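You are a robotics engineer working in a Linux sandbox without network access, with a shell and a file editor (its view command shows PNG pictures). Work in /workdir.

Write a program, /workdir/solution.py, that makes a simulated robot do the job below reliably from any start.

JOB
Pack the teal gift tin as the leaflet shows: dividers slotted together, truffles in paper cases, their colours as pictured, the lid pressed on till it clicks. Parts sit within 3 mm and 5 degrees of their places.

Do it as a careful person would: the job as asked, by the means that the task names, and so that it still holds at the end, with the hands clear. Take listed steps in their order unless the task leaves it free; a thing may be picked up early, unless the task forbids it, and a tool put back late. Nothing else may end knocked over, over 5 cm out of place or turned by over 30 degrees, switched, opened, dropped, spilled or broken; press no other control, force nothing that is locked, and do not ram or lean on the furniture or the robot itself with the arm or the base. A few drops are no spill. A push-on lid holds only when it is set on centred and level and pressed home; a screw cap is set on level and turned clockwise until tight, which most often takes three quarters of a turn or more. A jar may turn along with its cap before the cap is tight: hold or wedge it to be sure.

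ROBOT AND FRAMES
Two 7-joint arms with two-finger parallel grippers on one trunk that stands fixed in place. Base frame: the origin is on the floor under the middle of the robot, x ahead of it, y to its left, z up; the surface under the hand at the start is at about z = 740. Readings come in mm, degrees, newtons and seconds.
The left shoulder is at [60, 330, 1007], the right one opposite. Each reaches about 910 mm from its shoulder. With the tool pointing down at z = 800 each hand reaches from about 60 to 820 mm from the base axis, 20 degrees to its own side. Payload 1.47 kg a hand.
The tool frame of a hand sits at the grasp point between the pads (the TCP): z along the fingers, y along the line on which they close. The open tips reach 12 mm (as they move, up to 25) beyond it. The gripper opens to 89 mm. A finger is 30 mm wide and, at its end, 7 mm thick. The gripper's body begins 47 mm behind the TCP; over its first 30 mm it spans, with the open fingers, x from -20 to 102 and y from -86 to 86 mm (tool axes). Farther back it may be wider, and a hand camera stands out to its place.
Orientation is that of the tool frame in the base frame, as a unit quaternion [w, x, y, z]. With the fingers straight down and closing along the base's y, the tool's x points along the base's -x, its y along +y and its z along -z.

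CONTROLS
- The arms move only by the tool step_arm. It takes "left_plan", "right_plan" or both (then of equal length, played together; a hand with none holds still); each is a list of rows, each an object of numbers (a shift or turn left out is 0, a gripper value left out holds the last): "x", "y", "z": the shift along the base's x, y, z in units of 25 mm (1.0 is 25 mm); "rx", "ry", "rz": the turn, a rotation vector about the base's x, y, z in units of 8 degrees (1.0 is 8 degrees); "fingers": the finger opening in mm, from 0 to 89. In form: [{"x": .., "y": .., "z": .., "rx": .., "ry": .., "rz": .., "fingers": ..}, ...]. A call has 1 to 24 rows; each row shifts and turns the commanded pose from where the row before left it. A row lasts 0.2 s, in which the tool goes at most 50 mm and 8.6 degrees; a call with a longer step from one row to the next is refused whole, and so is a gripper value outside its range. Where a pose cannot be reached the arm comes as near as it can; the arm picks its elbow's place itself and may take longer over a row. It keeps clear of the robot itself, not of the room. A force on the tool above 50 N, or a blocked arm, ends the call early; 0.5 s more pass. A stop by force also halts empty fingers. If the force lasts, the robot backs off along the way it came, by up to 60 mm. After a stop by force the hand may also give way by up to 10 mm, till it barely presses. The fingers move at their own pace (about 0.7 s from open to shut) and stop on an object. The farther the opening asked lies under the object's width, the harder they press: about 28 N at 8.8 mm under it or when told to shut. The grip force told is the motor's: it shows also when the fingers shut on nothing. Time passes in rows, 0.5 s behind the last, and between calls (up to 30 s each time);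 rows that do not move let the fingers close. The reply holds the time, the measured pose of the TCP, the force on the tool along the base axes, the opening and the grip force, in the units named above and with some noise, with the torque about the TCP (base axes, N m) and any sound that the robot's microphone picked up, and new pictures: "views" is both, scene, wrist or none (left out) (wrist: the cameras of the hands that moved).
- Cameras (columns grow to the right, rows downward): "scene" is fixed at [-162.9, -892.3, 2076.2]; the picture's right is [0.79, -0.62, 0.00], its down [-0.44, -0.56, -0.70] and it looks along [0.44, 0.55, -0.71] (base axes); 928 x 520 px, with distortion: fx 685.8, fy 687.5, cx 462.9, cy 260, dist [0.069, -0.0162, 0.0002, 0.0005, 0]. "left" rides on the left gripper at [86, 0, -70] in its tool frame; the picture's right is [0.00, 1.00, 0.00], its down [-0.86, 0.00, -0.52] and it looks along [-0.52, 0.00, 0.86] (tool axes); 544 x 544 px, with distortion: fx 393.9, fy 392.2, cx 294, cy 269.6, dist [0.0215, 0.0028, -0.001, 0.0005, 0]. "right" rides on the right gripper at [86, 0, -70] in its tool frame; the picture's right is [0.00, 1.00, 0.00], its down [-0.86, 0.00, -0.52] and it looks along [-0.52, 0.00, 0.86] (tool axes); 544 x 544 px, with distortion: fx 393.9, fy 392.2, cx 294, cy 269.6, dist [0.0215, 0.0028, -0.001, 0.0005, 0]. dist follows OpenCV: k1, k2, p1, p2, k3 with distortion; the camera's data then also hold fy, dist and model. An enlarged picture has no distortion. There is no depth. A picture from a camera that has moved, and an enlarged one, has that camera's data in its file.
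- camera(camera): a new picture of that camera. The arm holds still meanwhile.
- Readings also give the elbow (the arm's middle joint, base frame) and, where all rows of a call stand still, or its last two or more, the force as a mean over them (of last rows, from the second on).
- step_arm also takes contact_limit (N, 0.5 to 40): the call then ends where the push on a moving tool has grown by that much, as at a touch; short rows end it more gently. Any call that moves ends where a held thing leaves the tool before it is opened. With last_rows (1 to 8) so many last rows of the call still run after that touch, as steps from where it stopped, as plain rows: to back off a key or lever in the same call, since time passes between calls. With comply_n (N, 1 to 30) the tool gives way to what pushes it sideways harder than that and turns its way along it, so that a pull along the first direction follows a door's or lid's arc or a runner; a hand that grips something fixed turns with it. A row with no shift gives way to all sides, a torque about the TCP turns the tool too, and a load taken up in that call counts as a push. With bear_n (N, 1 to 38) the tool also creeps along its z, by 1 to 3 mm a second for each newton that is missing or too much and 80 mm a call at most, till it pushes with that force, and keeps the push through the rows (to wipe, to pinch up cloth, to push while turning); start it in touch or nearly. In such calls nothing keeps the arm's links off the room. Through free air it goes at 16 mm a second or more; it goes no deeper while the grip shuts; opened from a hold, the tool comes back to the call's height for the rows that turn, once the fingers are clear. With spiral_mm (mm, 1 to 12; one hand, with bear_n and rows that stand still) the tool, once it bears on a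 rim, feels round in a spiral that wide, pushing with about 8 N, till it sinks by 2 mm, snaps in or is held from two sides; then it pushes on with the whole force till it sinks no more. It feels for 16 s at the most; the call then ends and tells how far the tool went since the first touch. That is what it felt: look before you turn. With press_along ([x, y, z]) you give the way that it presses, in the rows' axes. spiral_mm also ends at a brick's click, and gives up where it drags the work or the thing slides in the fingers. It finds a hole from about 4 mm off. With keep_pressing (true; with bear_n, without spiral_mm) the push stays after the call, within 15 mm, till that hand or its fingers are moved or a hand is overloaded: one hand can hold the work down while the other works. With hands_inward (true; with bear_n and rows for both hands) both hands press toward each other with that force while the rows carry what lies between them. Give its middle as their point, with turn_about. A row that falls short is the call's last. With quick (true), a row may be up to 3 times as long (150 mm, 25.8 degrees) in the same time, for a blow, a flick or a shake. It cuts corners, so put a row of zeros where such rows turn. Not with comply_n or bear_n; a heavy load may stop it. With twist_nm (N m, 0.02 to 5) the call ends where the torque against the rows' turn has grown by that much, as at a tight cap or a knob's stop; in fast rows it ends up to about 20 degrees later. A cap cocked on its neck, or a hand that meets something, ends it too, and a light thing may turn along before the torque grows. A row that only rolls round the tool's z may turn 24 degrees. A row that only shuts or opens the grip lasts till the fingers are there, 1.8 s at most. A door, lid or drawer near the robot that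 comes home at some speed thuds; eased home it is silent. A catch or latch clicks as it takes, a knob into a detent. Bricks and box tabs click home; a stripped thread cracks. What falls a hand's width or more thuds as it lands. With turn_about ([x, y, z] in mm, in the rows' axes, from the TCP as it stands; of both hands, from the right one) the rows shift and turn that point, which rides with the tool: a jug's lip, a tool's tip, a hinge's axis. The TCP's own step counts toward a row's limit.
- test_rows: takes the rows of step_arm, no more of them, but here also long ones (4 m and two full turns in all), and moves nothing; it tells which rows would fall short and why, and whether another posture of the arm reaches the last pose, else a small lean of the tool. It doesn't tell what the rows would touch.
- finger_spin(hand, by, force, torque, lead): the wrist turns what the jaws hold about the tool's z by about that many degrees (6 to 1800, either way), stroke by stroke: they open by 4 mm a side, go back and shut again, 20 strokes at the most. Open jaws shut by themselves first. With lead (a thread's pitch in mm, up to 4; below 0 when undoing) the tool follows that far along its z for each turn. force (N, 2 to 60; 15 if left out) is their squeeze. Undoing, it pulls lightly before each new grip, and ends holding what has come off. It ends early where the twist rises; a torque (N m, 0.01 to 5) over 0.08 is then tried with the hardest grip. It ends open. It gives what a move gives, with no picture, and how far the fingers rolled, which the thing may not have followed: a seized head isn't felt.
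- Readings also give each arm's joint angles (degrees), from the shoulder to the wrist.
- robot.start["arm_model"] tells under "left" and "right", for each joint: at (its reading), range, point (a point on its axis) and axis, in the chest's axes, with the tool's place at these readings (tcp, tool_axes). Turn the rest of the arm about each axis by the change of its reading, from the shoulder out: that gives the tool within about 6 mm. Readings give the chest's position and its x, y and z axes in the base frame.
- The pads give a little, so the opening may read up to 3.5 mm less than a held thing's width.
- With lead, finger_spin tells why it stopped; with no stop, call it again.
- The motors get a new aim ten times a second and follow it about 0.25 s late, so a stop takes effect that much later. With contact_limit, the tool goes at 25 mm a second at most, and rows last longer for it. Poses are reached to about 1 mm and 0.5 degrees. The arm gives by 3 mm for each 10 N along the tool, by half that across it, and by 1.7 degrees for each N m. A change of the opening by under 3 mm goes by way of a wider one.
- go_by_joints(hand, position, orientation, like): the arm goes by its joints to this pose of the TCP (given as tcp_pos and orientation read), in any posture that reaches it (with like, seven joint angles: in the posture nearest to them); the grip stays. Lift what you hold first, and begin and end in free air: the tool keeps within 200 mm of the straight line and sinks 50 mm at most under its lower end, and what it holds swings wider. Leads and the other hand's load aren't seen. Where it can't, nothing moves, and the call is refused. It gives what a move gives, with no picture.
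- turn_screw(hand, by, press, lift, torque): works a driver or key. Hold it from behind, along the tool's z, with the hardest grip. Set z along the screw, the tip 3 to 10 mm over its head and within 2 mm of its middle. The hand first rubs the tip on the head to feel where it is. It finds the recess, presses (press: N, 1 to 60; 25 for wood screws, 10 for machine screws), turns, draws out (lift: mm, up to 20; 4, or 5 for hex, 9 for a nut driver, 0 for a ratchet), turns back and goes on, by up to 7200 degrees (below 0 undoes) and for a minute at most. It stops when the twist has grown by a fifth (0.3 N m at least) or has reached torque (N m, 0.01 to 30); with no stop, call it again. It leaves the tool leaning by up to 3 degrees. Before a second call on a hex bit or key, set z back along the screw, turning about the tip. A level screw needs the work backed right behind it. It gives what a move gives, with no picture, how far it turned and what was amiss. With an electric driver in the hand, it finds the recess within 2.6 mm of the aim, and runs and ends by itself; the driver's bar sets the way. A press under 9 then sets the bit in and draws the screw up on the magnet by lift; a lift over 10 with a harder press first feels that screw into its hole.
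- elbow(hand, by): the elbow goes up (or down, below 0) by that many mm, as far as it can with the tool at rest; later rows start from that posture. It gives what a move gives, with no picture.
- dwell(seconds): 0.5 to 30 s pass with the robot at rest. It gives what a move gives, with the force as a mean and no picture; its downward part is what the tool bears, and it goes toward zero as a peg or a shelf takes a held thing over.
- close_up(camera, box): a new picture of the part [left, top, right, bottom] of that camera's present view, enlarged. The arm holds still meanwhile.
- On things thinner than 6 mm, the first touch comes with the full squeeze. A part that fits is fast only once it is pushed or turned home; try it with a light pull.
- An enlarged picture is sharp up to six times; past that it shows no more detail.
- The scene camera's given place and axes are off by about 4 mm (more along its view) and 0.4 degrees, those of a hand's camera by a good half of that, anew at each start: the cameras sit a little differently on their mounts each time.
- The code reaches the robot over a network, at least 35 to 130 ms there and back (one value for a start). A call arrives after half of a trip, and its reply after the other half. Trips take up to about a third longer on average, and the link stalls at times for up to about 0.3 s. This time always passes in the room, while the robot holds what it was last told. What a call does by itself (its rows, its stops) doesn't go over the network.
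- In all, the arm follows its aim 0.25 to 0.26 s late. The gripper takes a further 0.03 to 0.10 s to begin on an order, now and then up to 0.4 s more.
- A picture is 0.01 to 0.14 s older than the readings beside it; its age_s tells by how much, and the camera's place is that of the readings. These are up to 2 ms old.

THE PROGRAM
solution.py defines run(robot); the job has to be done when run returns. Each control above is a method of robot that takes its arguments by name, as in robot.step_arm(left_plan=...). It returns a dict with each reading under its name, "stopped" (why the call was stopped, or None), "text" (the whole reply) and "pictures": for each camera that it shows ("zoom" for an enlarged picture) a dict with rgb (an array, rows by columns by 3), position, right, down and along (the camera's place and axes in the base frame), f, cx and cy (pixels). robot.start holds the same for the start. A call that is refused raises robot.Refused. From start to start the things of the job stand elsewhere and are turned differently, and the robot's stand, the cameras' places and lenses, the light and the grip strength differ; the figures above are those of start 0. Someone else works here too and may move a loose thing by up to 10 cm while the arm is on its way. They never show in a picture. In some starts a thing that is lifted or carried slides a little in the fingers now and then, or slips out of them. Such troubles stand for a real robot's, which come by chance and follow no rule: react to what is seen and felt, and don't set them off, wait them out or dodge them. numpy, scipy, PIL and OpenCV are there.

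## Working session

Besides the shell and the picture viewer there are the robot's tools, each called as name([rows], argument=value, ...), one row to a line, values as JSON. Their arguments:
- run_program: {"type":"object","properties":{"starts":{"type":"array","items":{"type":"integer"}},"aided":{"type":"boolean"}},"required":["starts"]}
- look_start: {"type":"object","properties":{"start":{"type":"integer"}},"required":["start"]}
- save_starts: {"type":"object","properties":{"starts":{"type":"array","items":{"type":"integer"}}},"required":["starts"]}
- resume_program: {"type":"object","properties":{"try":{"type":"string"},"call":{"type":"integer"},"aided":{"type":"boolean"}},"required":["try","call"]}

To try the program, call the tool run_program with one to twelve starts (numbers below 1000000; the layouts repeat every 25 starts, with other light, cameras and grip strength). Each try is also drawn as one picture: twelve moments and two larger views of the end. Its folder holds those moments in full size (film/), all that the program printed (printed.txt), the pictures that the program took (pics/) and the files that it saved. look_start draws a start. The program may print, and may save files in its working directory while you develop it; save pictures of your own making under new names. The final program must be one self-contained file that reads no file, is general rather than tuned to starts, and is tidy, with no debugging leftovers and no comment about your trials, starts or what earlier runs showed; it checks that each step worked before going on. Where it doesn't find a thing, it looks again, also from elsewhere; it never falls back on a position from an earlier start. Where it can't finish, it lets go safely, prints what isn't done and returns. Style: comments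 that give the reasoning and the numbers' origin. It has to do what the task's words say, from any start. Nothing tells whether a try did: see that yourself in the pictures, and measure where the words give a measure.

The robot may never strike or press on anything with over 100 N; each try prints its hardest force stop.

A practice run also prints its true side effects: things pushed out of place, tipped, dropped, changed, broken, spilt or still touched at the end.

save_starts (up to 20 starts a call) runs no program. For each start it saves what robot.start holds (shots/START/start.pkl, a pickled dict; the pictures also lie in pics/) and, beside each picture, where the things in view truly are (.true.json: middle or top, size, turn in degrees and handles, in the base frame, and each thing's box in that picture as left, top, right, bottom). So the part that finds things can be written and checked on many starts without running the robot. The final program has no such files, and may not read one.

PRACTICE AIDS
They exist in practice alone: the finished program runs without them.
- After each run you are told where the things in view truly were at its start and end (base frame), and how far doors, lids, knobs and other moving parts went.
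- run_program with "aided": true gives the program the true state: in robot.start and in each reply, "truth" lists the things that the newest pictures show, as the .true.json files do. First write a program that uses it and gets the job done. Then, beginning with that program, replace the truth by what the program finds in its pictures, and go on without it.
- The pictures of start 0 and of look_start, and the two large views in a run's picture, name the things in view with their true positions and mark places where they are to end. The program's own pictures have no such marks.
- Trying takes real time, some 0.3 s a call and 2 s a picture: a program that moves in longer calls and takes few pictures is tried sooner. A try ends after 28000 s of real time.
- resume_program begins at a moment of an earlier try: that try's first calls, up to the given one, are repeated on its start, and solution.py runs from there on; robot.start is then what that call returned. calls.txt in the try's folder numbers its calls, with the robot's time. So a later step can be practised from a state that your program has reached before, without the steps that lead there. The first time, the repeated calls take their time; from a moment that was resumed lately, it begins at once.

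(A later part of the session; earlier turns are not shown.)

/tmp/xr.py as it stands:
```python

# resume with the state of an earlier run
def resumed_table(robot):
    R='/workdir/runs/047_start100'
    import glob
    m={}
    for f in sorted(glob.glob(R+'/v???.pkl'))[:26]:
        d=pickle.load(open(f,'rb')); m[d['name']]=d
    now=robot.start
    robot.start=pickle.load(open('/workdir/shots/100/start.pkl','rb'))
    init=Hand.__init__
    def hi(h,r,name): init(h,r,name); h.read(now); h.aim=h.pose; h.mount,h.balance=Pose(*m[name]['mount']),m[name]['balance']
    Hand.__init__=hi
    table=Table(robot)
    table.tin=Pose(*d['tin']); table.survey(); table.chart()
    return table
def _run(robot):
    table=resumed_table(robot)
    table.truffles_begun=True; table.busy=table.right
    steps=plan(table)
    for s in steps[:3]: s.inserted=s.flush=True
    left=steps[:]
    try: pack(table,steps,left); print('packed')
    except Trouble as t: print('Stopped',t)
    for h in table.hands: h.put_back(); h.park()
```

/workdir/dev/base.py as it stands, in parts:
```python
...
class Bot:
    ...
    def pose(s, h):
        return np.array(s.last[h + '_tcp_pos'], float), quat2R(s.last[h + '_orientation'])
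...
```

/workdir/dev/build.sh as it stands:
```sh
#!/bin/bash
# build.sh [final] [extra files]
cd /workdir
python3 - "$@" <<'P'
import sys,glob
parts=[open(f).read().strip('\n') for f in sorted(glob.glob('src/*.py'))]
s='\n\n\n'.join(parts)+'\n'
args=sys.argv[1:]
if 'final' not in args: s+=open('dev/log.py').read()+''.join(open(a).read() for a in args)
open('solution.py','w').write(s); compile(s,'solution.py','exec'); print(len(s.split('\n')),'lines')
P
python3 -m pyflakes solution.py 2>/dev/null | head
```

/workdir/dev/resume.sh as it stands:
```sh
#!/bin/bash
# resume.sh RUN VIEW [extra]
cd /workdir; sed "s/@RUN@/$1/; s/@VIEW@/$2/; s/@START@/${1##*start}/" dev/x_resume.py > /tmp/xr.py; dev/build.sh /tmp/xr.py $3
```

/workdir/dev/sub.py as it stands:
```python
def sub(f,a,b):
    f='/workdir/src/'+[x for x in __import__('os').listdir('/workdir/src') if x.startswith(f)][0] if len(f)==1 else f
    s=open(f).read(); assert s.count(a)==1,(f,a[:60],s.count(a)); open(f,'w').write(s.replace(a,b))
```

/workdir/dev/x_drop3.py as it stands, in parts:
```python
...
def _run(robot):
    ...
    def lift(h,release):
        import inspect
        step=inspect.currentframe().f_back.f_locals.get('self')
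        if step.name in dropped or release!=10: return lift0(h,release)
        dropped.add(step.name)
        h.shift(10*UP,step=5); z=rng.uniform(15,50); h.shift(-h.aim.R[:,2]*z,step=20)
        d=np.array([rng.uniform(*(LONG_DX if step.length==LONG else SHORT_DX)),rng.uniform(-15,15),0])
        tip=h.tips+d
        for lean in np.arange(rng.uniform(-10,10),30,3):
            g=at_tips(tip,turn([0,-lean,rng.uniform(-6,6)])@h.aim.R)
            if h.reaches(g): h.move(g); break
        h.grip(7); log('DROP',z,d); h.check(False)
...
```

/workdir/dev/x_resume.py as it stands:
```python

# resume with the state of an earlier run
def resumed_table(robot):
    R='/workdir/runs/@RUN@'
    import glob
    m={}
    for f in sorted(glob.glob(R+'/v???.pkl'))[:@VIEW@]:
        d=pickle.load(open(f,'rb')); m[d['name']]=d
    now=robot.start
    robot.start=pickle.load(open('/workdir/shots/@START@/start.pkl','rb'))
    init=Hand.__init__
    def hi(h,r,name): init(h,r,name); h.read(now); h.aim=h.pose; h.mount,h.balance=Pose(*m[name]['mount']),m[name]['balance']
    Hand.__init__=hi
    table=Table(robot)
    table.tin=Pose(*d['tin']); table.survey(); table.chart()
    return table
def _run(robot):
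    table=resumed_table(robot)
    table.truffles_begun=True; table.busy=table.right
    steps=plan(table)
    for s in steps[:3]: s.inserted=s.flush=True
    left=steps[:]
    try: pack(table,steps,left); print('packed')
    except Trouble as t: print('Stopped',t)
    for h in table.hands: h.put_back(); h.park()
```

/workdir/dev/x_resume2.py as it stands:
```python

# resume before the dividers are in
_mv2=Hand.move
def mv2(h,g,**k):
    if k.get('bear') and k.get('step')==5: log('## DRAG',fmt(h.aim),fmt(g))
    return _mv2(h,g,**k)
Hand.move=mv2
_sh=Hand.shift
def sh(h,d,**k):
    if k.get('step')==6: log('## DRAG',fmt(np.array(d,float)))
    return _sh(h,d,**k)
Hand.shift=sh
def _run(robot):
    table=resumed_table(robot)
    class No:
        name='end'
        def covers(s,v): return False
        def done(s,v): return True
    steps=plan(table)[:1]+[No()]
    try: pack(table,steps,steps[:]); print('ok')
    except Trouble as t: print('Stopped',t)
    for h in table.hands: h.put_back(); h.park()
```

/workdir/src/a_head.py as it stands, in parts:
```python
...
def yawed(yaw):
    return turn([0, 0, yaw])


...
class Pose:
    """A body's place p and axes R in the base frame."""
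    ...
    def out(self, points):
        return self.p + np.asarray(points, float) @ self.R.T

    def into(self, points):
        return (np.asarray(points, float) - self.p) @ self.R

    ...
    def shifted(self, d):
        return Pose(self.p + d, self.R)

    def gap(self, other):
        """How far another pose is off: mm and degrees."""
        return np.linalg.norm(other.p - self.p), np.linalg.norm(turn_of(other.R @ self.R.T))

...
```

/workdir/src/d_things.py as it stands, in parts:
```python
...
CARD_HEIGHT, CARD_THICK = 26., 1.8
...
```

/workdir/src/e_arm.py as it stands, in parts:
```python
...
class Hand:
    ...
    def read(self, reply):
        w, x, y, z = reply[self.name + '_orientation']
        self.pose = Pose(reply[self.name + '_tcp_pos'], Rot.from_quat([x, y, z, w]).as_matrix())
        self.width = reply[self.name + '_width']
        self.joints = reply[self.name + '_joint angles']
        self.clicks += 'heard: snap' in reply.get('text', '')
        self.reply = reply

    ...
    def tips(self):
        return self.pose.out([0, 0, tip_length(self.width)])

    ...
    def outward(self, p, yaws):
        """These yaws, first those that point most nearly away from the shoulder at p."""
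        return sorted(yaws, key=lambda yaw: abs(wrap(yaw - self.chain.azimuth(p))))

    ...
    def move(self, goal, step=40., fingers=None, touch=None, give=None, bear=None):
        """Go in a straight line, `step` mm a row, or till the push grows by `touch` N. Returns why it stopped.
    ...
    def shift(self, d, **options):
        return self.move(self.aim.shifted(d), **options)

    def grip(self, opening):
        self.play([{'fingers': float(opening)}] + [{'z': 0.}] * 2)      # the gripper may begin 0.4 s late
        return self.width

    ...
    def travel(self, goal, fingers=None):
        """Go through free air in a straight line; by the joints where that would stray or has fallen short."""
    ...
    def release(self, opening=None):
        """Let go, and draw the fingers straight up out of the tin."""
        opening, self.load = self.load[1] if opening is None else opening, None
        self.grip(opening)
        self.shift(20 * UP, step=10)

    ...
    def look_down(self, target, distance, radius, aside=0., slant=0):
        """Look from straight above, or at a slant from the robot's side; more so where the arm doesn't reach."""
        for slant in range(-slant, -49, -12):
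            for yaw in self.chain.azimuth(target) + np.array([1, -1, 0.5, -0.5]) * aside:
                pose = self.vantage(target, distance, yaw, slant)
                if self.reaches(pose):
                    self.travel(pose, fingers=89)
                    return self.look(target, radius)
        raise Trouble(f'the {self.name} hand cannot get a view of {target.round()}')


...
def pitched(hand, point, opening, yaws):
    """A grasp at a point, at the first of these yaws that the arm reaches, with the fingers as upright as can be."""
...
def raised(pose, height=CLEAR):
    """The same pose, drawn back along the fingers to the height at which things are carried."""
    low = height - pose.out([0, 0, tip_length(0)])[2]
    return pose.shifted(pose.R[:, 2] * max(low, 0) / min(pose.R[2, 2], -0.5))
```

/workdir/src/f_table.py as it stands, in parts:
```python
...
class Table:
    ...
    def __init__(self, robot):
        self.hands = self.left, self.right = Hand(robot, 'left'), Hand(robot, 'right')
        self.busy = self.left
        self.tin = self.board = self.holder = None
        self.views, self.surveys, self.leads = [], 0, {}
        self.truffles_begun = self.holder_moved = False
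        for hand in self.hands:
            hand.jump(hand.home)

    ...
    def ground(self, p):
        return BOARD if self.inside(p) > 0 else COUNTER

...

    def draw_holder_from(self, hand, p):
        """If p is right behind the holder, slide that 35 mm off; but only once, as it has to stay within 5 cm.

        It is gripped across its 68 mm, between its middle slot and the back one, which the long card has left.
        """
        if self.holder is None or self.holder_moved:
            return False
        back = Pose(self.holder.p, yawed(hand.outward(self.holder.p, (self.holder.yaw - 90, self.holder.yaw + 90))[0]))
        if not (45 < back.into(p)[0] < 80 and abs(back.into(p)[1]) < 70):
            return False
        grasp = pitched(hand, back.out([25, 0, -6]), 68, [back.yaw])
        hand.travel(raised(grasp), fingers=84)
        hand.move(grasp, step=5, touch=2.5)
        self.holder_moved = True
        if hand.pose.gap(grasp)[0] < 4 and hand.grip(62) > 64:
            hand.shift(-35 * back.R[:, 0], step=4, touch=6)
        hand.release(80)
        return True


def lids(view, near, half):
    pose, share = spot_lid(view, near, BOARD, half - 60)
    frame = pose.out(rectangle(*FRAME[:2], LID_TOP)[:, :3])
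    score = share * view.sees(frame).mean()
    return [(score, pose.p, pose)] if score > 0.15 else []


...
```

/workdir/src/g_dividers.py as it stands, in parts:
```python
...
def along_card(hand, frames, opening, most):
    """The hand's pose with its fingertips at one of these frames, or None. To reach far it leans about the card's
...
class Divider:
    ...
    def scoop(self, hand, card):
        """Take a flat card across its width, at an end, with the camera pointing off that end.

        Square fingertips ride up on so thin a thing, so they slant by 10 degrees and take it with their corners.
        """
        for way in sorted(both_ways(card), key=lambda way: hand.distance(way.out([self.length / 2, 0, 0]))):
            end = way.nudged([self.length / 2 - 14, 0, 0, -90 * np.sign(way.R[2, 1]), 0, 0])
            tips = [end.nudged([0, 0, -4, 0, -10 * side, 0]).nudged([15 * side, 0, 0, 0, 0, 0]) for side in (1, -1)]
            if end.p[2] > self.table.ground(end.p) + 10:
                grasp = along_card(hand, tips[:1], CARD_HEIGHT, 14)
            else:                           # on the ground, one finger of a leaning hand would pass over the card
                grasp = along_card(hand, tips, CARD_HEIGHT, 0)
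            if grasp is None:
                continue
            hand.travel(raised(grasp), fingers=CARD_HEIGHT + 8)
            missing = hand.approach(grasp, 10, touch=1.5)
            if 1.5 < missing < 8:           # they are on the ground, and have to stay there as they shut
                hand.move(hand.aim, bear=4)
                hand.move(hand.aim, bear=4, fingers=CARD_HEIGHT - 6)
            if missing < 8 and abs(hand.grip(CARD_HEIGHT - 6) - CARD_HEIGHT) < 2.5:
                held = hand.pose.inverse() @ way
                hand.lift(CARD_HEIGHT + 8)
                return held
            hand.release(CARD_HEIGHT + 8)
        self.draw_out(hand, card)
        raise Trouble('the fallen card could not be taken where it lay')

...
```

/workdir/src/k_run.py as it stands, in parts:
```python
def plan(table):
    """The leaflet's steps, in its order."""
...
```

```bash
cd /workdir && grep -n "look_down(" src/*.py | cut -c1-170; cat > /tmp/e.py <<'E'
exec(open('dev/sub.py').read())
sub('e','''        """Look from straight above, or at a slant from the robot's side; more so where the arm doesn't reach."""
        for slant in range(-slant, -49, -12):
''','''        """Look from straight above, or at a slant from the robot's side; more so where the target is too far for
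        the arm, and from the other side where it is too near."""
        for slant in (*range(-slant, -49, -12), 24):
''')
s=open('src/f_table.py').read()
a=s.index("    def draw_holder_from("); b=s.index("\n\ndef lids(")
s=s[:a]+'''    def draw_holder_from(self, hand, p):
        """If p is right before or behind the holder, slide that 32 mm off; but never twice the same way, as it has to
        stay within 5 cm. It is gripped across its 68 mm, between its middle slot and the one that the long card has left."""
        if self.holder is None:
            return False
        back = Pose(self.holder.p, yawed(hand.outward(self.holder.p, (self.holder.yaw - 90, self.holder.yaw + 90))[0]))
        behind, beside, _ = back.into(p)
        slide = -32 * np.sign(behind)
        if not (45 < abs(behind) < 80 and abs(beside) < 70) or slide == self.holder_slid:
            return False
        self.holder_slid += slide
        grasp = pitched(hand, back.out([25 + max(slide, 0), 0, -6]), 68, [back.yaw]).shifted(-max(slide, 0) * back.R[:, 0])
        hand.travel(raised(grasp), fingers=84)
        hand.move(grasp, step=5, touch=2.5)
        if hand.pose.gap(grasp)[0] < 4 and hand.grip(62) > 64:
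            hand.shift(slide * back.R[:, 0], step=4, touch=6)
        hand.release(80)
        return True
'''+s[b:]
open('src/f_table.py','w').write(s)
sub('f',"""        self.truffles_begun = self.holder_moved = False
""","""        self.truffles_begun, self.holder_slid = False, 0
""")
E
python3 /tmp/e.py; cat > /tmp/x1.py <<'E'

SEED=2; LONG_DX=(14,32); SHORT_DX=(-40,15); NCARDS=3
E
python3 - <<'E'
exec(open('/workdir/dev/sub.py').read())
sub('/workdir/dev/x_drop3.py',"""        if step.name in dropped or release!=10: return lift0(h,release)
""","""        if step.name in dropped or release!=10 or step.name in SKIP: return lift0(h,release)
""")
E
cat > /tmp/x1.py <<'E'

SEED=3; LONG_DX=(-100,-10); SHORT_DX=(-60,-14); NCARDS=3; SKIP=()
E
dev/build.sh dev/x_drop3.py /tmp/x1.py; cat src/h_cases.py
```

```text
src/e_arm.py:277:    def look_down(self, target, distance, radius, aside=0., slant=0):
src/f_table.py:104:            pose, share = spot_tin(hand.look_down(self.tin.p + TIN_RIM * UP, 330, 210), self.tin.p, 110)
src/f_table.py:133:            view = self.use(self.busy).look_down(self.tin.p + 25 * UP, 250, 112)
src/g_dividers.py:67:        view = hand.look_down(p, 250, 120)
src/g_dividers.py:84:        return fit_fallen([hand.look_down(middle, 250, 135, slant=slant) for slant in (0, 24)], middle, self.length)
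src/h_cases.py:56:            views = [hand.look_down(p, 230, 55)]
src/h_cases.py:60:                views.append(hand.look_down(middle, 230, 45, aside=50))
src/i_truffles.py:56:        views = [hand.look_down(p, 210, 60)]
src/j_lid.py:41:        lid, share = spot_lid(hand.look_down(p, 250, 135), p, BOARD, 30)
2077 lines
def upright_tool(hand, table, p, pitch=0.):
    """Tool axes in line with the tin, so that the fingers clear a cell's sides, most outward first."""
    return [tool(yaw, pitch) for yaw in hand.outward(p, table.tin.yaw + np.arange(0, 360, 90))]


def holds_case(view):
    """A case is too light to be felt, but its inside shows black round the fingers: a grey level of 10, else over 40."""
    points = [[x, y, 21] for x, y in ((6, -16), (12, -13), (18, 0), (12, 13), (6, 16), (0, 0), (8, 0))]
    return view.at(light, view.hand.out(points)).mean() < light(25, 25, 25)


class Case:
    """A step: a paper case goes into a cell. There is no room round it, so the fingers spread inside it."""

    DEPTH = 15.5                            # fingertips over its foot; at 13 mm even shut fingers may wedge in the cone
    SPREAD = 14.                            # they meet the wall at an opening of about 8 mm, and then flex
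    DROP = 3.5                              # let go on the floor, a case is dragged along by one finger in its pleats

    def __init__(self, table, name, cell):
        self.table, self.name, self.cell = table, name, cell
        self.case, self.limit, self.filling = None, 1.4, None

    @property
    def seat(self):
        return self.table.tin.out(self.cell)

    def done(self, view):
        seat, self.case = self.seat, None
        self.filling = spot_filling(view, seat) if self.table.truffles_begun else None
        if self.filling:
            return True
        if view.at(brown, seat + circle(17, 12)[:, :3]).mean() > 0.3:
            self.case, _ = fit_case([view], seat + CASE_HEIGHT / 2 * UP, seat[2:])
        if self.case is not None and self.case.tilt < 1 and np.linalg.norm((self.case.p - seat)[:2]) < self.limit:
            self.limit = max(self.limit, 2.1)
            return True
        return False

    def work(self):
        if self.case is None:
            self.put(self.take())
        elif self.case.tilt < 1:
            self.centre(self.table.station(self.table.busy))
        else:
            raise Trouble('a case lies tipped in its cell')

    def examine(self, p):
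        """One picture settles an upright case; for a tipped one a second is taken from the side."""
        table = self.table
        hand = table.station(table.left if table.left.distance(p) < table.left.span else table.nearest(p)[0])
        hover = raised(at_tips(p, upright_tool(hand, table, p)[0]))
        if hand.reaches(hover):
            hand.travel(hover, fingers=0)
            views = [hand.look(p, 55)]
        else:
            views = [hand.look_down(p, 230, 55)]
        for _, middle in spot_cases(views[0], p, 20)[:1]:
            case, share = fit_case(views, middle)
            if case.tilt > 1 or share < 0.7:
                views.append(hand.look_down(middle, 230, 45, aside=50))
                case, share = fit_case(views, middle)
            if share > 0.5:
                return hand, case

    def take(self):
        for _ in range(4):
            hand, case = self.table.find('paper case', spot_cases, self.examine)
            grasp = at_tips(case.p + self.DEPTH * UP, upright_tool(hand, self.table, case.p)[0])
            if case.tilt < 1 and hand.reaches(grasp, raised(grasp)):
                self.spread(hand, grasp)
                hand.lift(0)
                return hand
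            self.fetch(hand, case)
        raise Trouble('the case will not stand up')

    def spread(self, hand, grasp):
        hand.travel(raised(grasp), fingers=0)
        if hand.approach(grasp, CASE_HEIGHT - self.DEPTH + 3, touch=2) > 2.5:
            raise Trouble('the fingers met the rim')
        hand.grip(self.SPREAD)

    def fetch(self, hand, case):
        """Take a far or tipped case by its rim from outside and stand it on the board.

        The hand pitches about the line between the pads: from 55 degrees with the camera on top to -15, where
        the camera nears the table. A case left within 45 degrees of upright falls on its foot.
        """
        axis, rim = case.R[:, 2], case.out([0, 0, CASE_HEIGHT - 1])
        lying = 25 < case.tilt < 155
        floor = self.table.ground(rim)
        options = []
        for yaw in (heading(-axis), heading(axis)) if lying else (hand.chain.azimuth(rim),):
            lean = np.degrees(np.arctan2(axis @ yawed(yaw)[:, 0], axis[2])) if case.tilt < 155 else -180
            for pitch in range(0, 56, 5):
                R, after = tool(yaw, pitch), np.clip(pitch + lean, -15, 55)
                tips = rim + 7 * R[:, 2]
                tips[2] = max(tips[2], floor + 2 + 16 * np.sin(np.radians(pitch)))
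                grasp = at_tips(tips, R, 40)
                if hand.reaches(grasp, raised(grasp), grasp.shifted(25 * UP)):
                    options.append((abs(lean - after + pitch) + 0.6 * pitch, grasp, yaw, after))
        if not options:
            raise Trouble('a case is out of reach')
        _, grasp, yaw, after = min(options, key=lambda option: option[0])
        spot = self.table.free_spot(hand, rim)
        hand.travel(raised(grasp), fingers=56)
        if hand.approach(grasp, 22, touch=2) > 6:
            raise Trouble('the fingers did not get round the case')
        next((opening for opening in (38, 35, 32, 29) if hand.grip(opening) > opening + 0.8), None)
        held = hand.pose.inverse() @ case
        hand.lift(54)
        down = Pose([0, 0, 0], tool(hand.chain.azimuth(spot), after))
        outline = (down @ held).out(np.vstack([circle(CASE_FOOT), circle(CASE_RIM, CASE_HEIGHT)])[:, :3])
        down = down.shifted(spot - np.r_[outline.mean(0)[:2], outline[:, 2].min() - 1])
        hand.travel(raised(down))
        hand.approach(down, touch=1.5)
        hand.release()
        self.table.leads.setdefault('paper case', []).insert(0, (1., spot + 10 * UP))

    def put(self, hand):
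        self.table.carry_round(hand, self.cell, upright_tool(hand, self.table, self.seat)[0])
        for _ in range(4):
            R = upright_tool(hand, self.table, self.seat)[0]
            hand.travel(raised(at_tips(self.seat, R)))
            steady, view = self.table.follow_tin(hand)
            hand.check(holds_case(view))
            if steady:
                R = upright_tool(hand, self.table, self.seat)[0]
                if hand.approach(at_tips(self.seat + (self.DEPTH + self.DROP) * UP, R), 5, touch=2) < 4:
                    self.let_go(hand)
                    return
        raise Trouble('the case will not go in')

    def let_go(self, hand):
        """A case may stay wedged on one finger. Till its sides show in the cell, push it off with the other one."""
        low = hand.aim
        sides = Pose(self.seat, yawed(low.yaw)).out([[x, y, 12] for x in (0, 3, 6) for y in (-16.5, 16.5)])
        hand.release(0)
        for opening in (8, 11, 8, self.SPREAD):
            hand.rise()
            if hand.look(self.seat, 40).at(brown, sides).mean() > 0.1:
                return
            hand.approach(low.shifted(-self.DROP * UP), touch=2)
            hand.grip(opening)
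            hand.release(0)

    def centre(self, hand):
        self.limit += 0.3
        off = self.case.p - self.seat
        R = upright_tool(hand, self.table, self.seat)[0]
        hand.travel(raised(at_tips(self.seat + off, R)), fingers=0)
        if self.table.follow_tin(hand)[0]:
            self.spread(hand, at_tips(self.seat + off + self.DEPTH * UP, R))
            hand.shift(self.DROP * UP)
            hand.approach(at_tips(self.seat + (self.DEPTH + self.DROP) * UP, R), 0, touch=2)
            self.let_go(hand)
```

run_program(starts=[3,13,4,20,11], aided=true)

```text
start 3: the program ran to its end; ended at 484 s after 272 calls; force stops 0; side effects: none; picture: runs/056_start3/film.png
truly, at the start (base frame, mm): gift tin middle [481.0, -78.0, 776.0], turned -83.0 degrees; long divider middle [745.0, 275.0, 771.0], turned -90.0 degrees; short divider middle [673.0, 275.0, 771.0], turned -90.0 degrees; short divider middle [709.0, 275.0, 771.0], turned -90.0 degrees; paper case middle [538.0, 143.0, 763.0], turned 72.0 degrees; dark truffle middle [664.0, -117.0, 774.0], turned -90.0 degrees; paper case middle [814.0, 326.0, 749.0], turned 90.0 degrees; coconut truffle middle [604.0, -117.0, 774.0], turned -40.0 degrees; paper case middle [581.0, 340.0, 763.0], turned 145.0 degrees; pistachio truffle middle [664.0, -233.0, 774.0], turned 10.0 degrees; paper case middle [679.0, 410.0, 763.0], turned 89.0 degrees; pistachio truffle middle [604.0, -175.0, 774.0], turned 60.0 degrees; paper case middle [563.0, 427.0, 763.0], turned -179.0 degrees; coconut truffle middle [604.0, -233.0, 774.0], turned 110.0 degrees; paper case middle [456.0, 401.0, 763.0], turned -150.0 degrees; dark truffle middle [664.0, -175.0, 774.0], turned 160.0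 degrees
truly, at the end (base frame, mm): gift tin middle [508.0, -6.0, 776.0], turned -103.0 degrees; long divider middle [508.0, -5.0, 773.0], turned -103.0 degrees; short divider middle [514.0, 19.0, 773.0], turned -13.0 degrees; short divider middle [502.0, -31.0, 773.0], turned -13.0 degrees; paper case middle [538.0, 143.0, 763.0], turned 72.0 degrees; dark truffle middle [664.0, -117.0, 774.0], turned -90.0 degrees; paper case middle [814.0, 326.0, 749.0], turned 90.0 degrees; coconut truffle middle [604.0, -117.0, 774.0], turned -40.0 degrees; paper case middle [504.0, 302.0, 763.0], turned 141.0 degrees; pistachio truffle middle [664.0, -233.0, 774.0], turned 10.0 degrees; paper case middle [679.0, 410.0, 763.0], turned 89.0 degrees; pistachio truffle middle [604.0, -175.0, 774.0], turned 60.0 degrees; paper case middle [563.0, 427.0, 763.0], turned -179.0 degrees; coconut truffle middle [604.0, -233.0, 774.0], turned 110.0 degrees; paper case middle [456.0, 401.0, 763.0], turned -150.0 degrees; dark truffle middle [664.0, -175.0, 774.0], turned 160.0 degrees
the long divider: the fingers are empty
the first short divider: the fingers are empty
ok
t=484 calls=272 pics=53

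start 13: the program ran to its end; ended at 586 s after 322 calls; force stops 0; side effects: none; picture: runs/056_start13/film.png
truly, at the start (base frame, mm): gift tin middle [519.0, 53.0, 776.0], turned -2.0 degrees; long divider middle [745.0, 225.0, 771.0], turned -90.0 degrees; short divider middle [673.0, 225.0, 771.0], turned -90.0 degrees; short divider middle [709.0, 225.0, 771.0], turned -90.0 degrees; paper case middle [529.0, 160.0, 763.0], turned -90.0 degrees; dark truffle middle [664.0, -167.0, 774.0], turned -90.0 degrees; paper case middle [596.0, 365.0, 763.0], turned 42.0 degrees; coconut truffle middle [604.0, -167.0, 774.0], turned -40.0 degrees; paper case middle [436.0, 191.0, 763.0], turned -129.0 degrees; pistachio truffle middle [664.0, -283.0, 774.0], turned 10.0 degrees; paper case middle [690.0, 321.0, 763.0], turned 113.0 degrees; pistachio truffle middle [604.0, -225.0, 774.0], turned 60.0 degrees; paper case middle [547.0, 227.0, 763.0], turned 59.0 degrees; coconut truffle middle [604.0, -283.0, 774.0], turned 110.0 degrees; paper case middle [456.0, 356.0, 763.0], turned -78.0 degrees; dark truffle middle [664.0, -225.0, 774.0], turned 160.0 degrees
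truly, at the end (base frame, mm): gift tin middle [519.0, 53.0, 776.0], turned -2.0 degrees; long divider middle [520.0, 53.0, 773.0], turned -2.0 degrees; short divider middle [493.0, 53.0, 773.0], turned -92.0 degrees; short divider middle [545.0, 51.0, 773.0], turned -92.0 degrees; paper case middle [529.0, 160.0, 763.0], turned -90.0 degrees; dark truffle middle [664.0, -167.0, 774.0], turned -90.0 degrees; paper case middle [596.0, 365.0, 763.0], turned 42.0 degrees; coconut truffle middle [604.0, -167.0, 774.0], turned -40.0 degrees; paper case middle [436.0, 191.0, 763.0], turned -129.0 degrees; pistachio truffle middle [664.0, -283.0, 774.0], turned 10.0 degrees; paper case middle [677.0, 329.0, 763.0], turned 109.0 degrees; pistachio truffle middle [604.0, -225.0, 774.0], turned 60.0 degrees; paper case middle [547.0, 227.0, 763.0], turned 59.0 degrees; coconut truffle middle [604.0, -283.0, 774.0], turned 110.0 degrees; paper case middle [456.0, 356.0, 763.0], turned -78.0 degrees; dark truffle middle [664.0, -225.0, 774.0], turned 160.0 degrees
the long divider: the fingers are empty
the long divider: the hand-over failed
the first short divider: the fingers are empty
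the second short divider: the fingers are empty
ok
t=586 calls=322 pics=55

start 4: the program ran to its end; ended at 590 s after 337 calls; force stops 0; side effects: none; picture: runs/056_start4/film.png
truly, at the start (base frame, mm): gift tin middle [503.0, 9.0, 776.0], turned -65.0 degrees; long divider middle [745.0, 225.0, 771.0], turned -90.0 degrees; short divider middle [673.0, 225.0, 771.0], turned -90.0 degrees; short divider middle [709.0, 225.0, 771.0], turned -90.0 degrees; paper case middle [568.0, 152.0, 763.0], turned 164.0 degrees; dark truffle middle [664.0, -167.0, 774.0], turned -90.0 degrees; paper case middle [601.0, 254.0, 763.0], turned -159.0 degrees; coconut truffle middle [604.0, -167.0, 774.0], turned -40.0 degrees; paper case middle [529.0, 326.0, 763.0], turned -27.0 degrees; pistachio truffle middle [664.0, -283.0, 774.0], turned 10.0 degrees; paper case middle [684.0, 358.0, 763.0], turned 89.0 degrees; pistachio truffle middle [604.0, -225.0, 774.0], turned 60.0 degrees; paper case middle [616.0, 387.0, 763.0], turned 125.0 degrees; coconut truffle middle [604.0, -283.0, 774.0], turned 110.0 degrees; paper case middle [455.0, 239.0, 763.0], turned -39.0 degrees; dark truffle middle [664.0, -225.0, 774.0], turned 160.0 degrees
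truly, at the end (base frame, mm): gift tin middle [518.0, 9.0, 776.0], turned -64.0 degrees; long divider middle [519.0, 8.0, 773.0], turned 116.0 degrees; short divider middle [530.0, -15.0, 773.0], turned 26.0 degrees; short divider middle [508.0, 32.0, 773.0], turned -154.0 degrees; paper case middle [568.0, 152.0, 763.0], turned 164.0 degrees; dark truffle middle [664.0, -167.0, 774.0], turned -90.0 degrees; paper case middle [601.0, 254.0, 763.0], turned -159.0 degrees; coconut truffle middle [604.0, -167.0, 774.0], turned -40.0 degrees; paper case middle [529.0, 326.0, 763.0], turned -27.0 degrees; pistachio truffle middle [664.0, -283.0, 774.0], turned 10.0 degrees; paper case middle [684.0, 358.0, 763.0], turned 89.0 degrees; pistachio truffle middle [604.0, -225.0, 774.0], turned 60.0 degrees; paper case middle [616.0, 387.0, 763.0], turned 125.0 degrees; coconut truffle middle [604.0, -283.0, 774.0], turned 110.0 degrees; paper case middle [455.0, 239.0, 763.0], turned -39.0 degrees; dark truffle middle [664.0, -225.0, 774.0], turned 160.0 degrees
the long divider: the fingers are empty
the first short divider: the fingers are empty
the first short divider: the fingers are empty
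the first short divider: the fingers are empty
ok
t=589 calls=337 pics=57

start 20: the program ran to its end; ended at 811 s after 434 calls; force stops 0; side effects: none; picture: runs/056_start20/film.png
truly, at the start (base frame, mm): gift tin middle [513.0, 74.0, 776.0], turned 113.0 degrees; long divider middle [745.0, 275.0, 771.0], turned -90.0 degrees; short divider middle [673.0, 275.0, 771.0], turned -90.0 degrees; short divider middle [709.0, 275.0, 771.0], turned -90.0 degrees; paper case middle [613.0, 290.0, 763.0], turned -147.0 degrees; dark truffle middle [664.0, -117.0, 774.0], turned -90.0 degrees; paper case middle [495.0, 278.0, 763.0], turned 11.0 degrees; coconut truffle middle [604.0, -117.0, 774.0], turned -40.0 degrees; paper case middle [449.0, 359.0, 763.0], turned -18.0 degrees; pistachio truffle middle [664.0, -233.0, 774.0], turned 10.0 degrees; paper case middle [603.0, 218.0, 763.0], turned 76.0 degrees; pistachio truffle middle [604.0, -175.0, 774.0], turned 60.0 degrees; paper case middle [697.0, 363.0, 763.0], turned -91.0 degrees; coconut truffle middle [604.0, -233.0, 774.0], turned 110.0 degrees; paper case middle [627.0, 372.0, 763.0], turned 162.0 degrees; dark truffle middle [664.0, -175.0, 774.0], turned 160.0 degrees
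truly, at the end (base frame, mm): gift tin middle [514.0, 75.0, 776.0], turned 113.0 degrees; long divider middle [514.0, 75.0, 773.0], turned 113.0 degrees; short divider middle [524.0, 51.0, 773.0], turned 23.0 degrees; short divider middle [504.0, 99.0, 773.0], turned -156.0 degrees; paper case middle [611.0, 288.0, 763.0], turned -148.0 degrees; dark truffle middle [664.0, -117.0, 774.0], turned -90.0 degrees; paper case middle [495.0, 278.0, 763.0], turned 11.0 degrees; coconut truffle middle [604.0, -117.0, 774.0], turned -40.0 degrees; paper case middle [449.0, 359.0, 763.0], turned -18.0 degrees; pistachio truffle middle [664.0, -233.0, 774.0], turned 10.0 degrees; paper case middle [600.0, 215.0, 763.0], turned 73.0 degrees; pistachio truffle middle [604.0, -175.0, 774.0], turned 60.0 degrees; paper case middle [708.0, 354.0, 763.0], turned -102.0 degrees; coconut truffle middle [604.0, -233.0, 774.0], turned 110.0 degrees; paper case middle [623.0, 378.0, 763.0], turned 165.0 degrees; dark truffle middle [664.0, -175.0, 774.0], turned 160.0 degrees
the long divider: the fingers are empty
the long divider: the fingers are empty
the first short divider: the fingers are empty
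the second short divider: the fallen card could not be taken where it lay
the second short divider: the fallen card could not be taken where it lay
the second short divider: the fallen card could not be taken where it lay
ok
t=811 calls=434 pics=83

start 11: the program ran to its end; ended at 471 s after 273 calls; force stops 0; side effects: none; picture: runs/056_start11/film.png
truly, at the start (base frame, mm): gift tin middle [589.0, 60.0, 776.0], turned -90.0 degrees; long divider middle [795.0, 275.0, 771.0], turned -90.0 degrees; short divider middle [723.0, 275.0, 771.0], turned -90.0 degrees; short divider middle [759.0, 275.0, 771.0], turned -90.0 degrees; paper case middle [507.0, 242.0, 763.0], turned 125.0 degrees; dark truffle middle [714.0, -117.0, 774.0], turned -90.0 degrees; paper case middle [667.0, 214.0, 763.0], turned 147.0 degrees; coconut truffle middle [654.0, -117.0, 774.0], turned -40.0 degrees; paper case middle [742.0, 403.0, 763.0], turned -83.0 degrees; pistachio truffle middle [714.0, -233.0, 774.0], turned 10.0 degrees; paper case middle [512.0, 390.0, 763.0], turned -82.0 degrees; pistachio truffle middle [654.0, -175.0, 774.0], turned 60.0 degrees; paper case middle [618.0, 344.0, 763.0], turned -164.0 degrees; coconut truffle middle [654.0, -233.0, 774.0], turned 110.0 degrees; paper case middle [492.0, 75.0, 763.0], turned -117.0 degrees; dark truffle middle [714.0, -175.0, 774.0], turned 160.0 degrees
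truly, at the end (base frame, mm): gift tin middle [589.0, 60.0, 776.0], turned -91.0 degrees; long divider middle [590.0, 60.0, 773.0], turned 89.0 degrees; short divider middle [589.0, 34.0, 773.0], turned 0.0 degrees; short divider middle [590.0, 86.0, 773.0], turned -1.0 degrees; paper case middle [507.0, 242.0, 763.0], turned 125.0 degrees; dark truffle middle [714.0, -117.0, 774.0], turned -90.0 degrees; paper case middle [661.0, 213.0, 763.0], turned 145.0 degrees; coconut truffle middle [654.0, -117.0, 774.0], turned -40.0 degrees; paper case middle [742.0, 403.0, 763.0], turned -83.0 degrees; pistachio truffle middle [714.0, -233.0, 774.0], turned 10.0 degrees; paper case middle [512.0, 390.0, 763.0], turned -82.0 degrees; pistachio truffle middle [654.0, -175.0, 774.0], turned 60.0 degrees; paper case middle [618.0, 344.0, 763.0], turned -164.0 degrees; coconut truffle middle [654.0, -233.0, 774.0], turned 110.0 degrees; paper case middle [492.0, 75.0, 763.0], turned -117.0 degrees; dark truffle middle [714.0, -175.0, 774.0], turned 160.0 degrees
the long divider: the fingers are empty
the first short divider: the fingers are empty
ok
t=471 calls=272 pics=48
```

```bash
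cd /workdir && cp keep/final_v1.py solution.py; for s in 3 13 4 20 11; do echo "== $s"; grep -E "DROP|## DRAG|> scoop|grip left (20|62)|t10.0> 10 ->" runs/056_start$s/log.txt | sed 's/the \(first \|second \)\?\(short\|long\) divider left//; s/= approach left//' | cut -c1-110 | head -24; done
```

```text
== 3
 174.3 c99    DROP 42.78251423967285 [-66.99   5.74   0.  ]
 273.9 c155   DROP 40.59349560967648 [-39.4   -1.28   0.  ]
 369.9 c213   > scoop  <639.0,282.0,753.7 y-84.9 t90.0>
 386.0 c218     <634.8,329.8,776.8 y95.1 t10.0> 10 -> 4.09 err [-0.1 -0.5]
 390.4 c221    = grip left 20.00 -> 25.60 16.1N
== 13
 125.5 c69    DROP 43.94320511796296 [-30.2   -2.39   0.  ]
 149.8 c86    > scoop  <725.9,220.3,767.0 y-92.5 t90.0>
 164.5 c90      <729.2,294.2,790.1 y87.5 t10.0> 10 -> 4.99 err [-0.3 -0.7]
 171.8 c93     = grip left 20.00 -> 26.10 15.1N
 238.8 c126   > scoop  <724.0,223.5,767.2 y-91.0 t90.0>
 261.3 c136     <725.3,297.5,790.3 y89.0 t10.0> 10 -> 3.85 err [0.4 0. ]
 267.0 c139    = grip left 20.00 -> 26.10 15.3N
 382.0 c202   DROP 38.58440685439075 [-38.66   9.75   0.  ]
 490.2 c265   DROP 30.091903260682255 [-19.92   0.19   0.  ]
== 4
 197.8 c118   DROP 21.805268550218493 [-54.38   3.1    0.  ]
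 306.1 c178   DROP 40.130050703148896 [-54.5   -4.76   0.  ]
 465.5 c275   > scoop  <637.3,218.9,754.1 y85.2 t90.0>
 478.4 c278     <641.4,266.7,777.1 y85.2 t10.0> 10 -> 22.16 err [ 0.3 -1.5]
 495.9 c286     <633.3,171.2,777.1 y-94.8 t10.0> 10 -> 3.76 err [ 0.2 -0.3]
 499.7 c289    = grip left 20.00 -> 25.70 16.3N
== 20
 120.5 c68    DROP 18.78154877529526 [-36.61  -3.44   0.  ]
 144.1 c84    > scoop  <691.5,273.3,769.0 y87.7 t90.0>
 165.3 c93      <694.5,347.2,792.1 y87.7 t10.0> 10 -> 5.02 err [-0.2  0.3]
 169.4 c96     = grip left 20.00 -> 25.80 16.6N
 200.0 c117   > scoop  <691.8,271.1,768.8 y86.1 t90.0>
 214.7 c121     <696.8,344.9,791.9 y86.1 t10.0> 10 -> 4.83 err [0.5 0.1]
 218.8 c124    = grip left 20.00 -> 25.90 16.5N
 336.6 c191   DROP 24.644749757270695 [-48.26  14.97   0.  ]
 429.8 c246   > scoop  <645.9,291.3,754.2 y84.9 t90.0>
 441.8 c249     <641.7,243.5,777.2 y-95.1 t10.0> 10 -> 17.67 err [-0.4  0.1]
 455.2 c254     <650.2,339.1,777.2 y84.9 t10.0> 10 -> 18.17 err [-0.4 -1.6]
 471.1 c262     = grip left 62 -> 70.10 27.4N
 500.2 c281   > scoop  <646.2,291.1,753.8 y85.1 t90.0>
 513.7 c284     <642.1,243.3,776.9 y-94.9 t10.0> 10 -> 17.53 err [-0.2  0.6]
 527.0 c289     <650.4,338.9,776.9 y85.1 t10.0> 10 -> 17.73 err [-0.8 -0.7]
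 570.9 c313     ## DRAG <650.0,326.5,780.0 y85.2 t0.0> <684.1,420.5,780.0 y65.1 t0.0>
 600.9 c329   > scoop  <662.6,350.3,754.0 y72.7 t90.0>
 613.7 c332     <648.3,304.5,777.1 y-107.3 t10.0> 10 -> 19.19 err [1.2 2.6]
 626.8 c337     <676.8,396.1,777.1 y72.7 t10.0> 10 -> 21.79 err [-0.2 -3.2]
 669.2 c360     ## DRAG <673.1,383.9,780.1 y72.5 t0.1> <685.0,422.1,780.1 y72.7 t0.0>
 698.4 c377   > scoop  <674.6,382.3,753.8 y73.4 t90.0>
 718.5 c385     <660.9,336.4,776.9 y-106.6 t10.0> 10 -> 4.05 err [-0.2  0.3]
 722.6 c388    = grip left 20.00 -> 26.00 16.2N
== 11
 115.3 c67    DROP 26.57385717021009 [-89.06  12.11   0.  ]
 138.5 c84    > scoop  <690.6,285.3,754.8 y94.3 t90.0>
 155.1 c89      <684.9,359.0,777.9 y94.3 t10.0> 10 -> 3.12 err [0.3 0.7]
 158.9 c92     = grip left 20.00 -> 26.00 16.8N
 268.9 c154   DROP 42.09414794222786 [-27.02  -2.04   0.  ]
 365.2 c216   > scoop  <745.2,272.4,766.5 y-89.2 t90.0>
 380.8 c221     <744.5,320.3,789.6 y90.8 t10.0> 10 -> -0.40 err [-0.  1.]
 382.1 c222    = grip left 20.00 -> 26.10 21.1N
```

```bash
cd /workdir && grep -A12 "c93 " runs/056_start13/log.txt | cut -c1-150 | head -14; echo; grep -A6 "c96 " runs/056_start20/log.txt | cut -c1-150 | head -8; echo; grep -A26 "c178 .*DROP" runs/056_start4/log.txt | cut -c1-150; echo; grep -h -A3 "> watch.*right" runs/05[56]*/log.txt | grep -E "= watch" | cut -c14-90
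```

```text
 171.8 c93     = grip left 20.00 -> 26.10 15.1N
 175.1 c95    = scoop -> <-77.4,0.7,1.1 y-0.1 t89.9> 
 193.8 c102   = grip right 0 -> 0.00 21.9N
 202.4 c105  ! hand_over Trouble('the hand-over failed')
 212.9 c109  = approach left <728.6,296.2,781.5 y87.4 t9.9> -> 0.70 err [-0.3 -0.4]
 214.3 c110  = grip left 34.00 -> 34.50 0.0N
 221.9 c114  = inspect  -> v029 TRUE tin [519.0, 53.0, 776.0] y-2.0 (est-true [-0.7 -0.2]);
 221.9 c114  = done the long divider v029 False None
 224.9 c116  = spot_standing v030 (<670.9,234.8,771.0 y-90.3 t0.0> 0.67) TRUE short divider [672.0, 225.0, 771.0] y-90.0 t0
 224.9 c116  = spot_standing v030 (<670.1,236.4,766.5 y-90.3 t0.0> 0.69) TRUE short divider [672.0, 225.0, 771.0] y-90.0 t0
 229.1 c120  = fit_fallen (v031 v032) (<724.4,247.1,771.3 y89.0 t82.2> 0.58) TRUE long divider [725.0, 224.0, 767.0] y-91.0 t90
 229.1 c120  ## []
 233.7 c124  = fit_fallen (v033 v034) (<724.0,223.5,767.2 y-91.0 t90.0> 0.81) TRUE long divider [725.0, 224.0, 767.0] y-91.0 t90

 169.4 c96     = grip left 20.00 -> 25.80 16.6N
 172.5 c98    = scoop -> <-77.8,-0.5,15.6 y-0.1 t89.5> 
 173.3 c99    * SLIP at [693.6, 339.0, 856.4] [330.0, -419.9, 979.8]
 173.3 c99    * stopped in row 1 (left hand): the held thing left the tool; the commanded pose is now the measured one []
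 174.6 c100   = grip left 15.50 -> 15.30 0.1N
 176.0 c101   = grip left 0 -> 0.00 20.7N
 176.0 c101  ! hand_over Trouble('the fingers are empty')

 306.1 c178   DROP 40.130050703148896 [-54.5   -4.76   0.  ]
 307.6 c179   = grip left 0 -> 0.00 22.7N
 307.6 c179  ! take Trouble('the fingers are empty')
 314.6 c184  = inspect  -> v037 TRUE tin [519.0, 9.0, 776.0] y-64.0 (est-true [-0.4 -0.8]); l[ 1  0 19] y0 t0
 314.6 c184  = done the first short divider v037 False None
 317.8 c186  = spot_standing v038 (<671.9,224.6,771.0 y-89.3 t0.0> 0.98) TRUE short divider [672.0, 225.0, 771.0] y-89.0 t0
 317.8 c186  > take the first short divider left <671.9,224.6,771.0 y-89.3 t0.0>
 334.3 c195   = approach left <671.6,248.6,799.3 y-89.3 t0.0> 13.00 -> 0.44 err [-1.6  0.9]
 335.7 c196   = grip left 0 -> 1.50 24.2N
 339.1 c198   * SLIP at [671.0, 248.7, 857.9] [329.9, -420.3, 979.8]
 339.1 c198   * stopped in row 5 (left hand): the held thing left the tool; the commanded pose is now the measured one []
 340.3 c199   = grip left 0 -> 0.10 22.9N
 341.6 c200   = grip left 0 -> 0.10 22.5N
 341.6 c200  ! take Trouble('the fingers are empty')
 344.8 c202  = inspect  -> v039 TRUE tin [519.0, 9.0, 776.0] y-64.0 (est-true [-0.3 -0.7]); l[ 1  0 19] y0 t0
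 344.8 c202  = done the first short divider v039 False None
 348.1 c204  = spot_standing v040 (<671.7,227.1,771.0 y-89.8 t0.0> 0.99) TRUE short divider [673.0, 227.0, 779.0] y-90.0 t0
 348.1 c204  > take the first short divider left <671.7,227.1,771.0 y-89.8 t0.0>
 358.5 c208   = approach left <671.6,251.1,799.3 y-89.8 t0.0> 13.00 -> -0.26 err [0.4 1.1]
 359.9 c209   = grip left 0 -> 1.40 23.7N
 363.2 c211   * SLIP at [672.7, 251.0, 857.8] [329.9, -420.3, 979.8]
 363.2 c211   * stopped in row 5 (left hand): the held thing left the tool; the commanded pose is now the measured one []
 364.4 c212   = grip left 0 -> 0.00 23.2N
 365.7 c213   = grip left 0 -> 0.00 22.8N
 365.7 c213  ! take Trouble('the fingers are empty')
 368.9 c215  = inspect  -> v041 TRUE tin [519.0, 9.0, 776.0] y-64.0 (est-true [-0.5 -0.5]); l[ 1  0 19] y0 t0
 368.9 c215  = done the first short divider v041 False None

 = watch -> <-23.5,0.0,25.5 y180.0 t2.8> 
 = watch -> <1.0,0.0,28.2 y-180.0 t0.1> 
 = watch -> <-23.0,0.0,24.5 y180.0 t0.8> 
 = watch -> <-22.6,0.0,25.7 y180.0 t0.9> 
 = watch -> <-2.1,0.0,28.9 y180.0 t0.1> 
 = watch -> <-23.1,0.0,30.5 y-180.0 t3.4> 
 = watch -> <-23.0,0.0,29.9 y-180.0 t2.6> 
 = watch -> <-3.3,0.0,28.6 y-180.0 t0.2> 
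 = watch -> <-24.5,0.0,28.5 y-180.0 t0.1> 
 = watch -> <-2.4,0.0,27.3 y-180.0 t0.5> 
 = watch -> <0.9,0.0,30.4 y180.0 t0.6> 
 = watch -> <-23.7,-0.0,29.0 y180.0 t0.5> 
 = watch -> <-25.5,-0.0,24.7 y180.0 t0.4> 
 = watch -> <-22.2,0.0,29.5 y180.0 t2.7> 
```

```bash
cd /workdir && cat > /tmp/e.py <<'E'
exec(open('dev/sub.py').read())
sub('g',"""            if end.p[2] > self.table.ground(end.p) + 10:
                grasp = along_card(hand, tips[:1], CARD_HEIGHT, 14)
            else:                           # on the ground, one finger of a leaning hand would pass over the card
                grasp = along_card(hand, tips, CARD_HEIGHT, 0)
""","""            grounded = end.p[2] < self.table.ground(end.p) + 10      # then one finger of a leaning hand would pass over it
            grasp = along_card(hand, tips, CARD_HEIGHT, 0) if grounded else along_card(hand, tips[:1], CARD_HEIGHT, 14)
""")
sub('g',"""            if 1.5 < missing < 8:           # they are on the ground, and have to stay there as they shut
""","""            if grounded and 1.5 < missing < 8:      # the fingers have to stay on the ground as they shut
""")
sub('dev/x_resume2.py',"    steps=plan(table)[:1]+[No()]\n","    steps=plan(table)[:DONE+1]+[No()]\n    for s in steps[:DONE]: s.inserted=s.flush=True\n")
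E
python3 /tmp/e.py; printf '\nDONE=2\n' > /tmp/x2.py; ls shots | tr '\n' ' '; dev/resume.sh 055_start3 40 "dev/x_resume2.py /tmp/x2.py"
```

```text
0 1 10 100 11 12 13 14 15 16 17 18 19 2 20 21 22 23 24 3 4 5 6 7 8 9 2080 lines
```

resume_program(try="055_start3", call=232, aided=true)

```text
start 3: the program ran to its end; ended at 646 s after 137 calls; force stops 0; side effects: none; picture: runs/057_start3/film.png
truly, at the start (base frame, mm): gift tin middle [481.0, -78.0, 776.0], turned -83.0 degrees; long divider middle [745.0, 275.0, 771.0], turned -90.0 degrees; short divider middle [673.0, 275.0, 771.0], turned -90.0 degrees; short divider middle [709.0, 275.0, 771.0], turned -90.0 degrees; paper case middle [538.0, 143.0, 763.0], turned 72.0 degrees; dark truffle middle [664.0, -117.0, 774.0], turned -90.0 degrees; paper case middle [814.0, 326.0, 749.0], turned 90.0 degrees; coconut truffle middle [604.0, -117.0, 774.0], turned -40.0 degrees; paper case middle [581.0, 340.0, 763.0], turned 145.0 degrees; pistachio truffle middle [664.0, -233.0, 774.0], turned 10.0 degrees; paper case middle [679.0, 410.0, 763.0], turned 89.0 degrees; pistachio truffle middle [604.0, -175.0, 774.0], turned 60.0 degrees; paper case middle [563.0, 427.0, 763.0], turned -179.0 degrees; coconut truffle middle [604.0, -233.0, 774.0], turned 110.0 degrees; paper case middle [456.0, 401.0, 763.0], turned -150.0 degrees; dark truffle middle [664.0, -175.0, 774.0], turned 160.0 degrees
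truly, at the end (base frame, mm): gift tin middle [508.0, 10.0, 776.0], turned -103.0 degrees; long divider middle [508.0, 9.0, 773.0], turned -103.0 degrees; short divider middle [502.0, -16.0, 773.0], turned -13.0 degrees; short divider middle [514.0, 35.0, 773.0], turned -13.0 degrees; paper case middle [538.0, 143.0, 763.0], turned 72.0 degrees; dark truffle middle [664.0, -117.0, 774.0], turned -90.0 degrees; paper case middle [814.0, 326.0, 749.0], turned 90.0 degrees; coconut truffle middle [604.0, -117.0, 774.0], turned -40.0 degrees; paper case middle [581.0, 340.0, 763.0], turned 145.0 degrees; pistachio truffle middle [664.0, -233.0, 774.0], turned 10.0 degrees; paper case middle [679.0, 410.0, 763.0], turned 89.0 degrees; pistachio truffle middle [604.0, -175.0, 774.0], turned 60.0 degrees; paper case middle [563.0, 427.0, 763.0], turned -179.0 degrees; coconut truffle middle [604.0, -233.0, 774.0], turned 110.0 degrees; paper case middle [456.0, 401.0, 763.0], turned -150.0 degrees; dark truffle middle [664.0, -175.0, 774.0], turned 160.0 degrees
the second short divider: the fallen card could not be taken where it lay
ok
t=646 calls=137 pics=22
```

```bash
cd /workdir && cp keep/final_v1.py solution.py; grep -E "DROP|## DRAG|> scoop|grip left (20|62)|> 10 ->" $(ls -d runs/*_start3 | tail -1)/log.txt | sed 's/the \(first \|second \)\?\(short\|long\) divider left//; s/= approach left//' | cut -c1-110 | head -24
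```

```text
 450.4 c34    > scoop  <648.3,285.0,760.1 y-90.1 t63.7>
 466.3 c39      <638.2,333.0,780.6 y94.3 t27.9> 10 -> 7.31 err [-0.   0.3]
 470.6 c42     = grip left 20.00 -> 20.10 0.2N
 492.0 c52      <638.0,237.1,781.0 y-94.6 t28.1> 10 -> 7.10 err [ 0. -0.]
 496.2 c55     = grip left 20.00 -> 19.20 1.1N
 512.2 c63      = grip left 62 -> 70.40 27.7N
 540.5 c82    > scoop  <647.1,284.6,753.8 y-90.7 t90.0>
 556.0 c87      <647.7,332.6,776.9 y89.3 t10.0> 10 -> 4.05 err [ 0.6 -0.4]
 560.1 c90     = grip left 20.00 -> 25.90 19.0N
```

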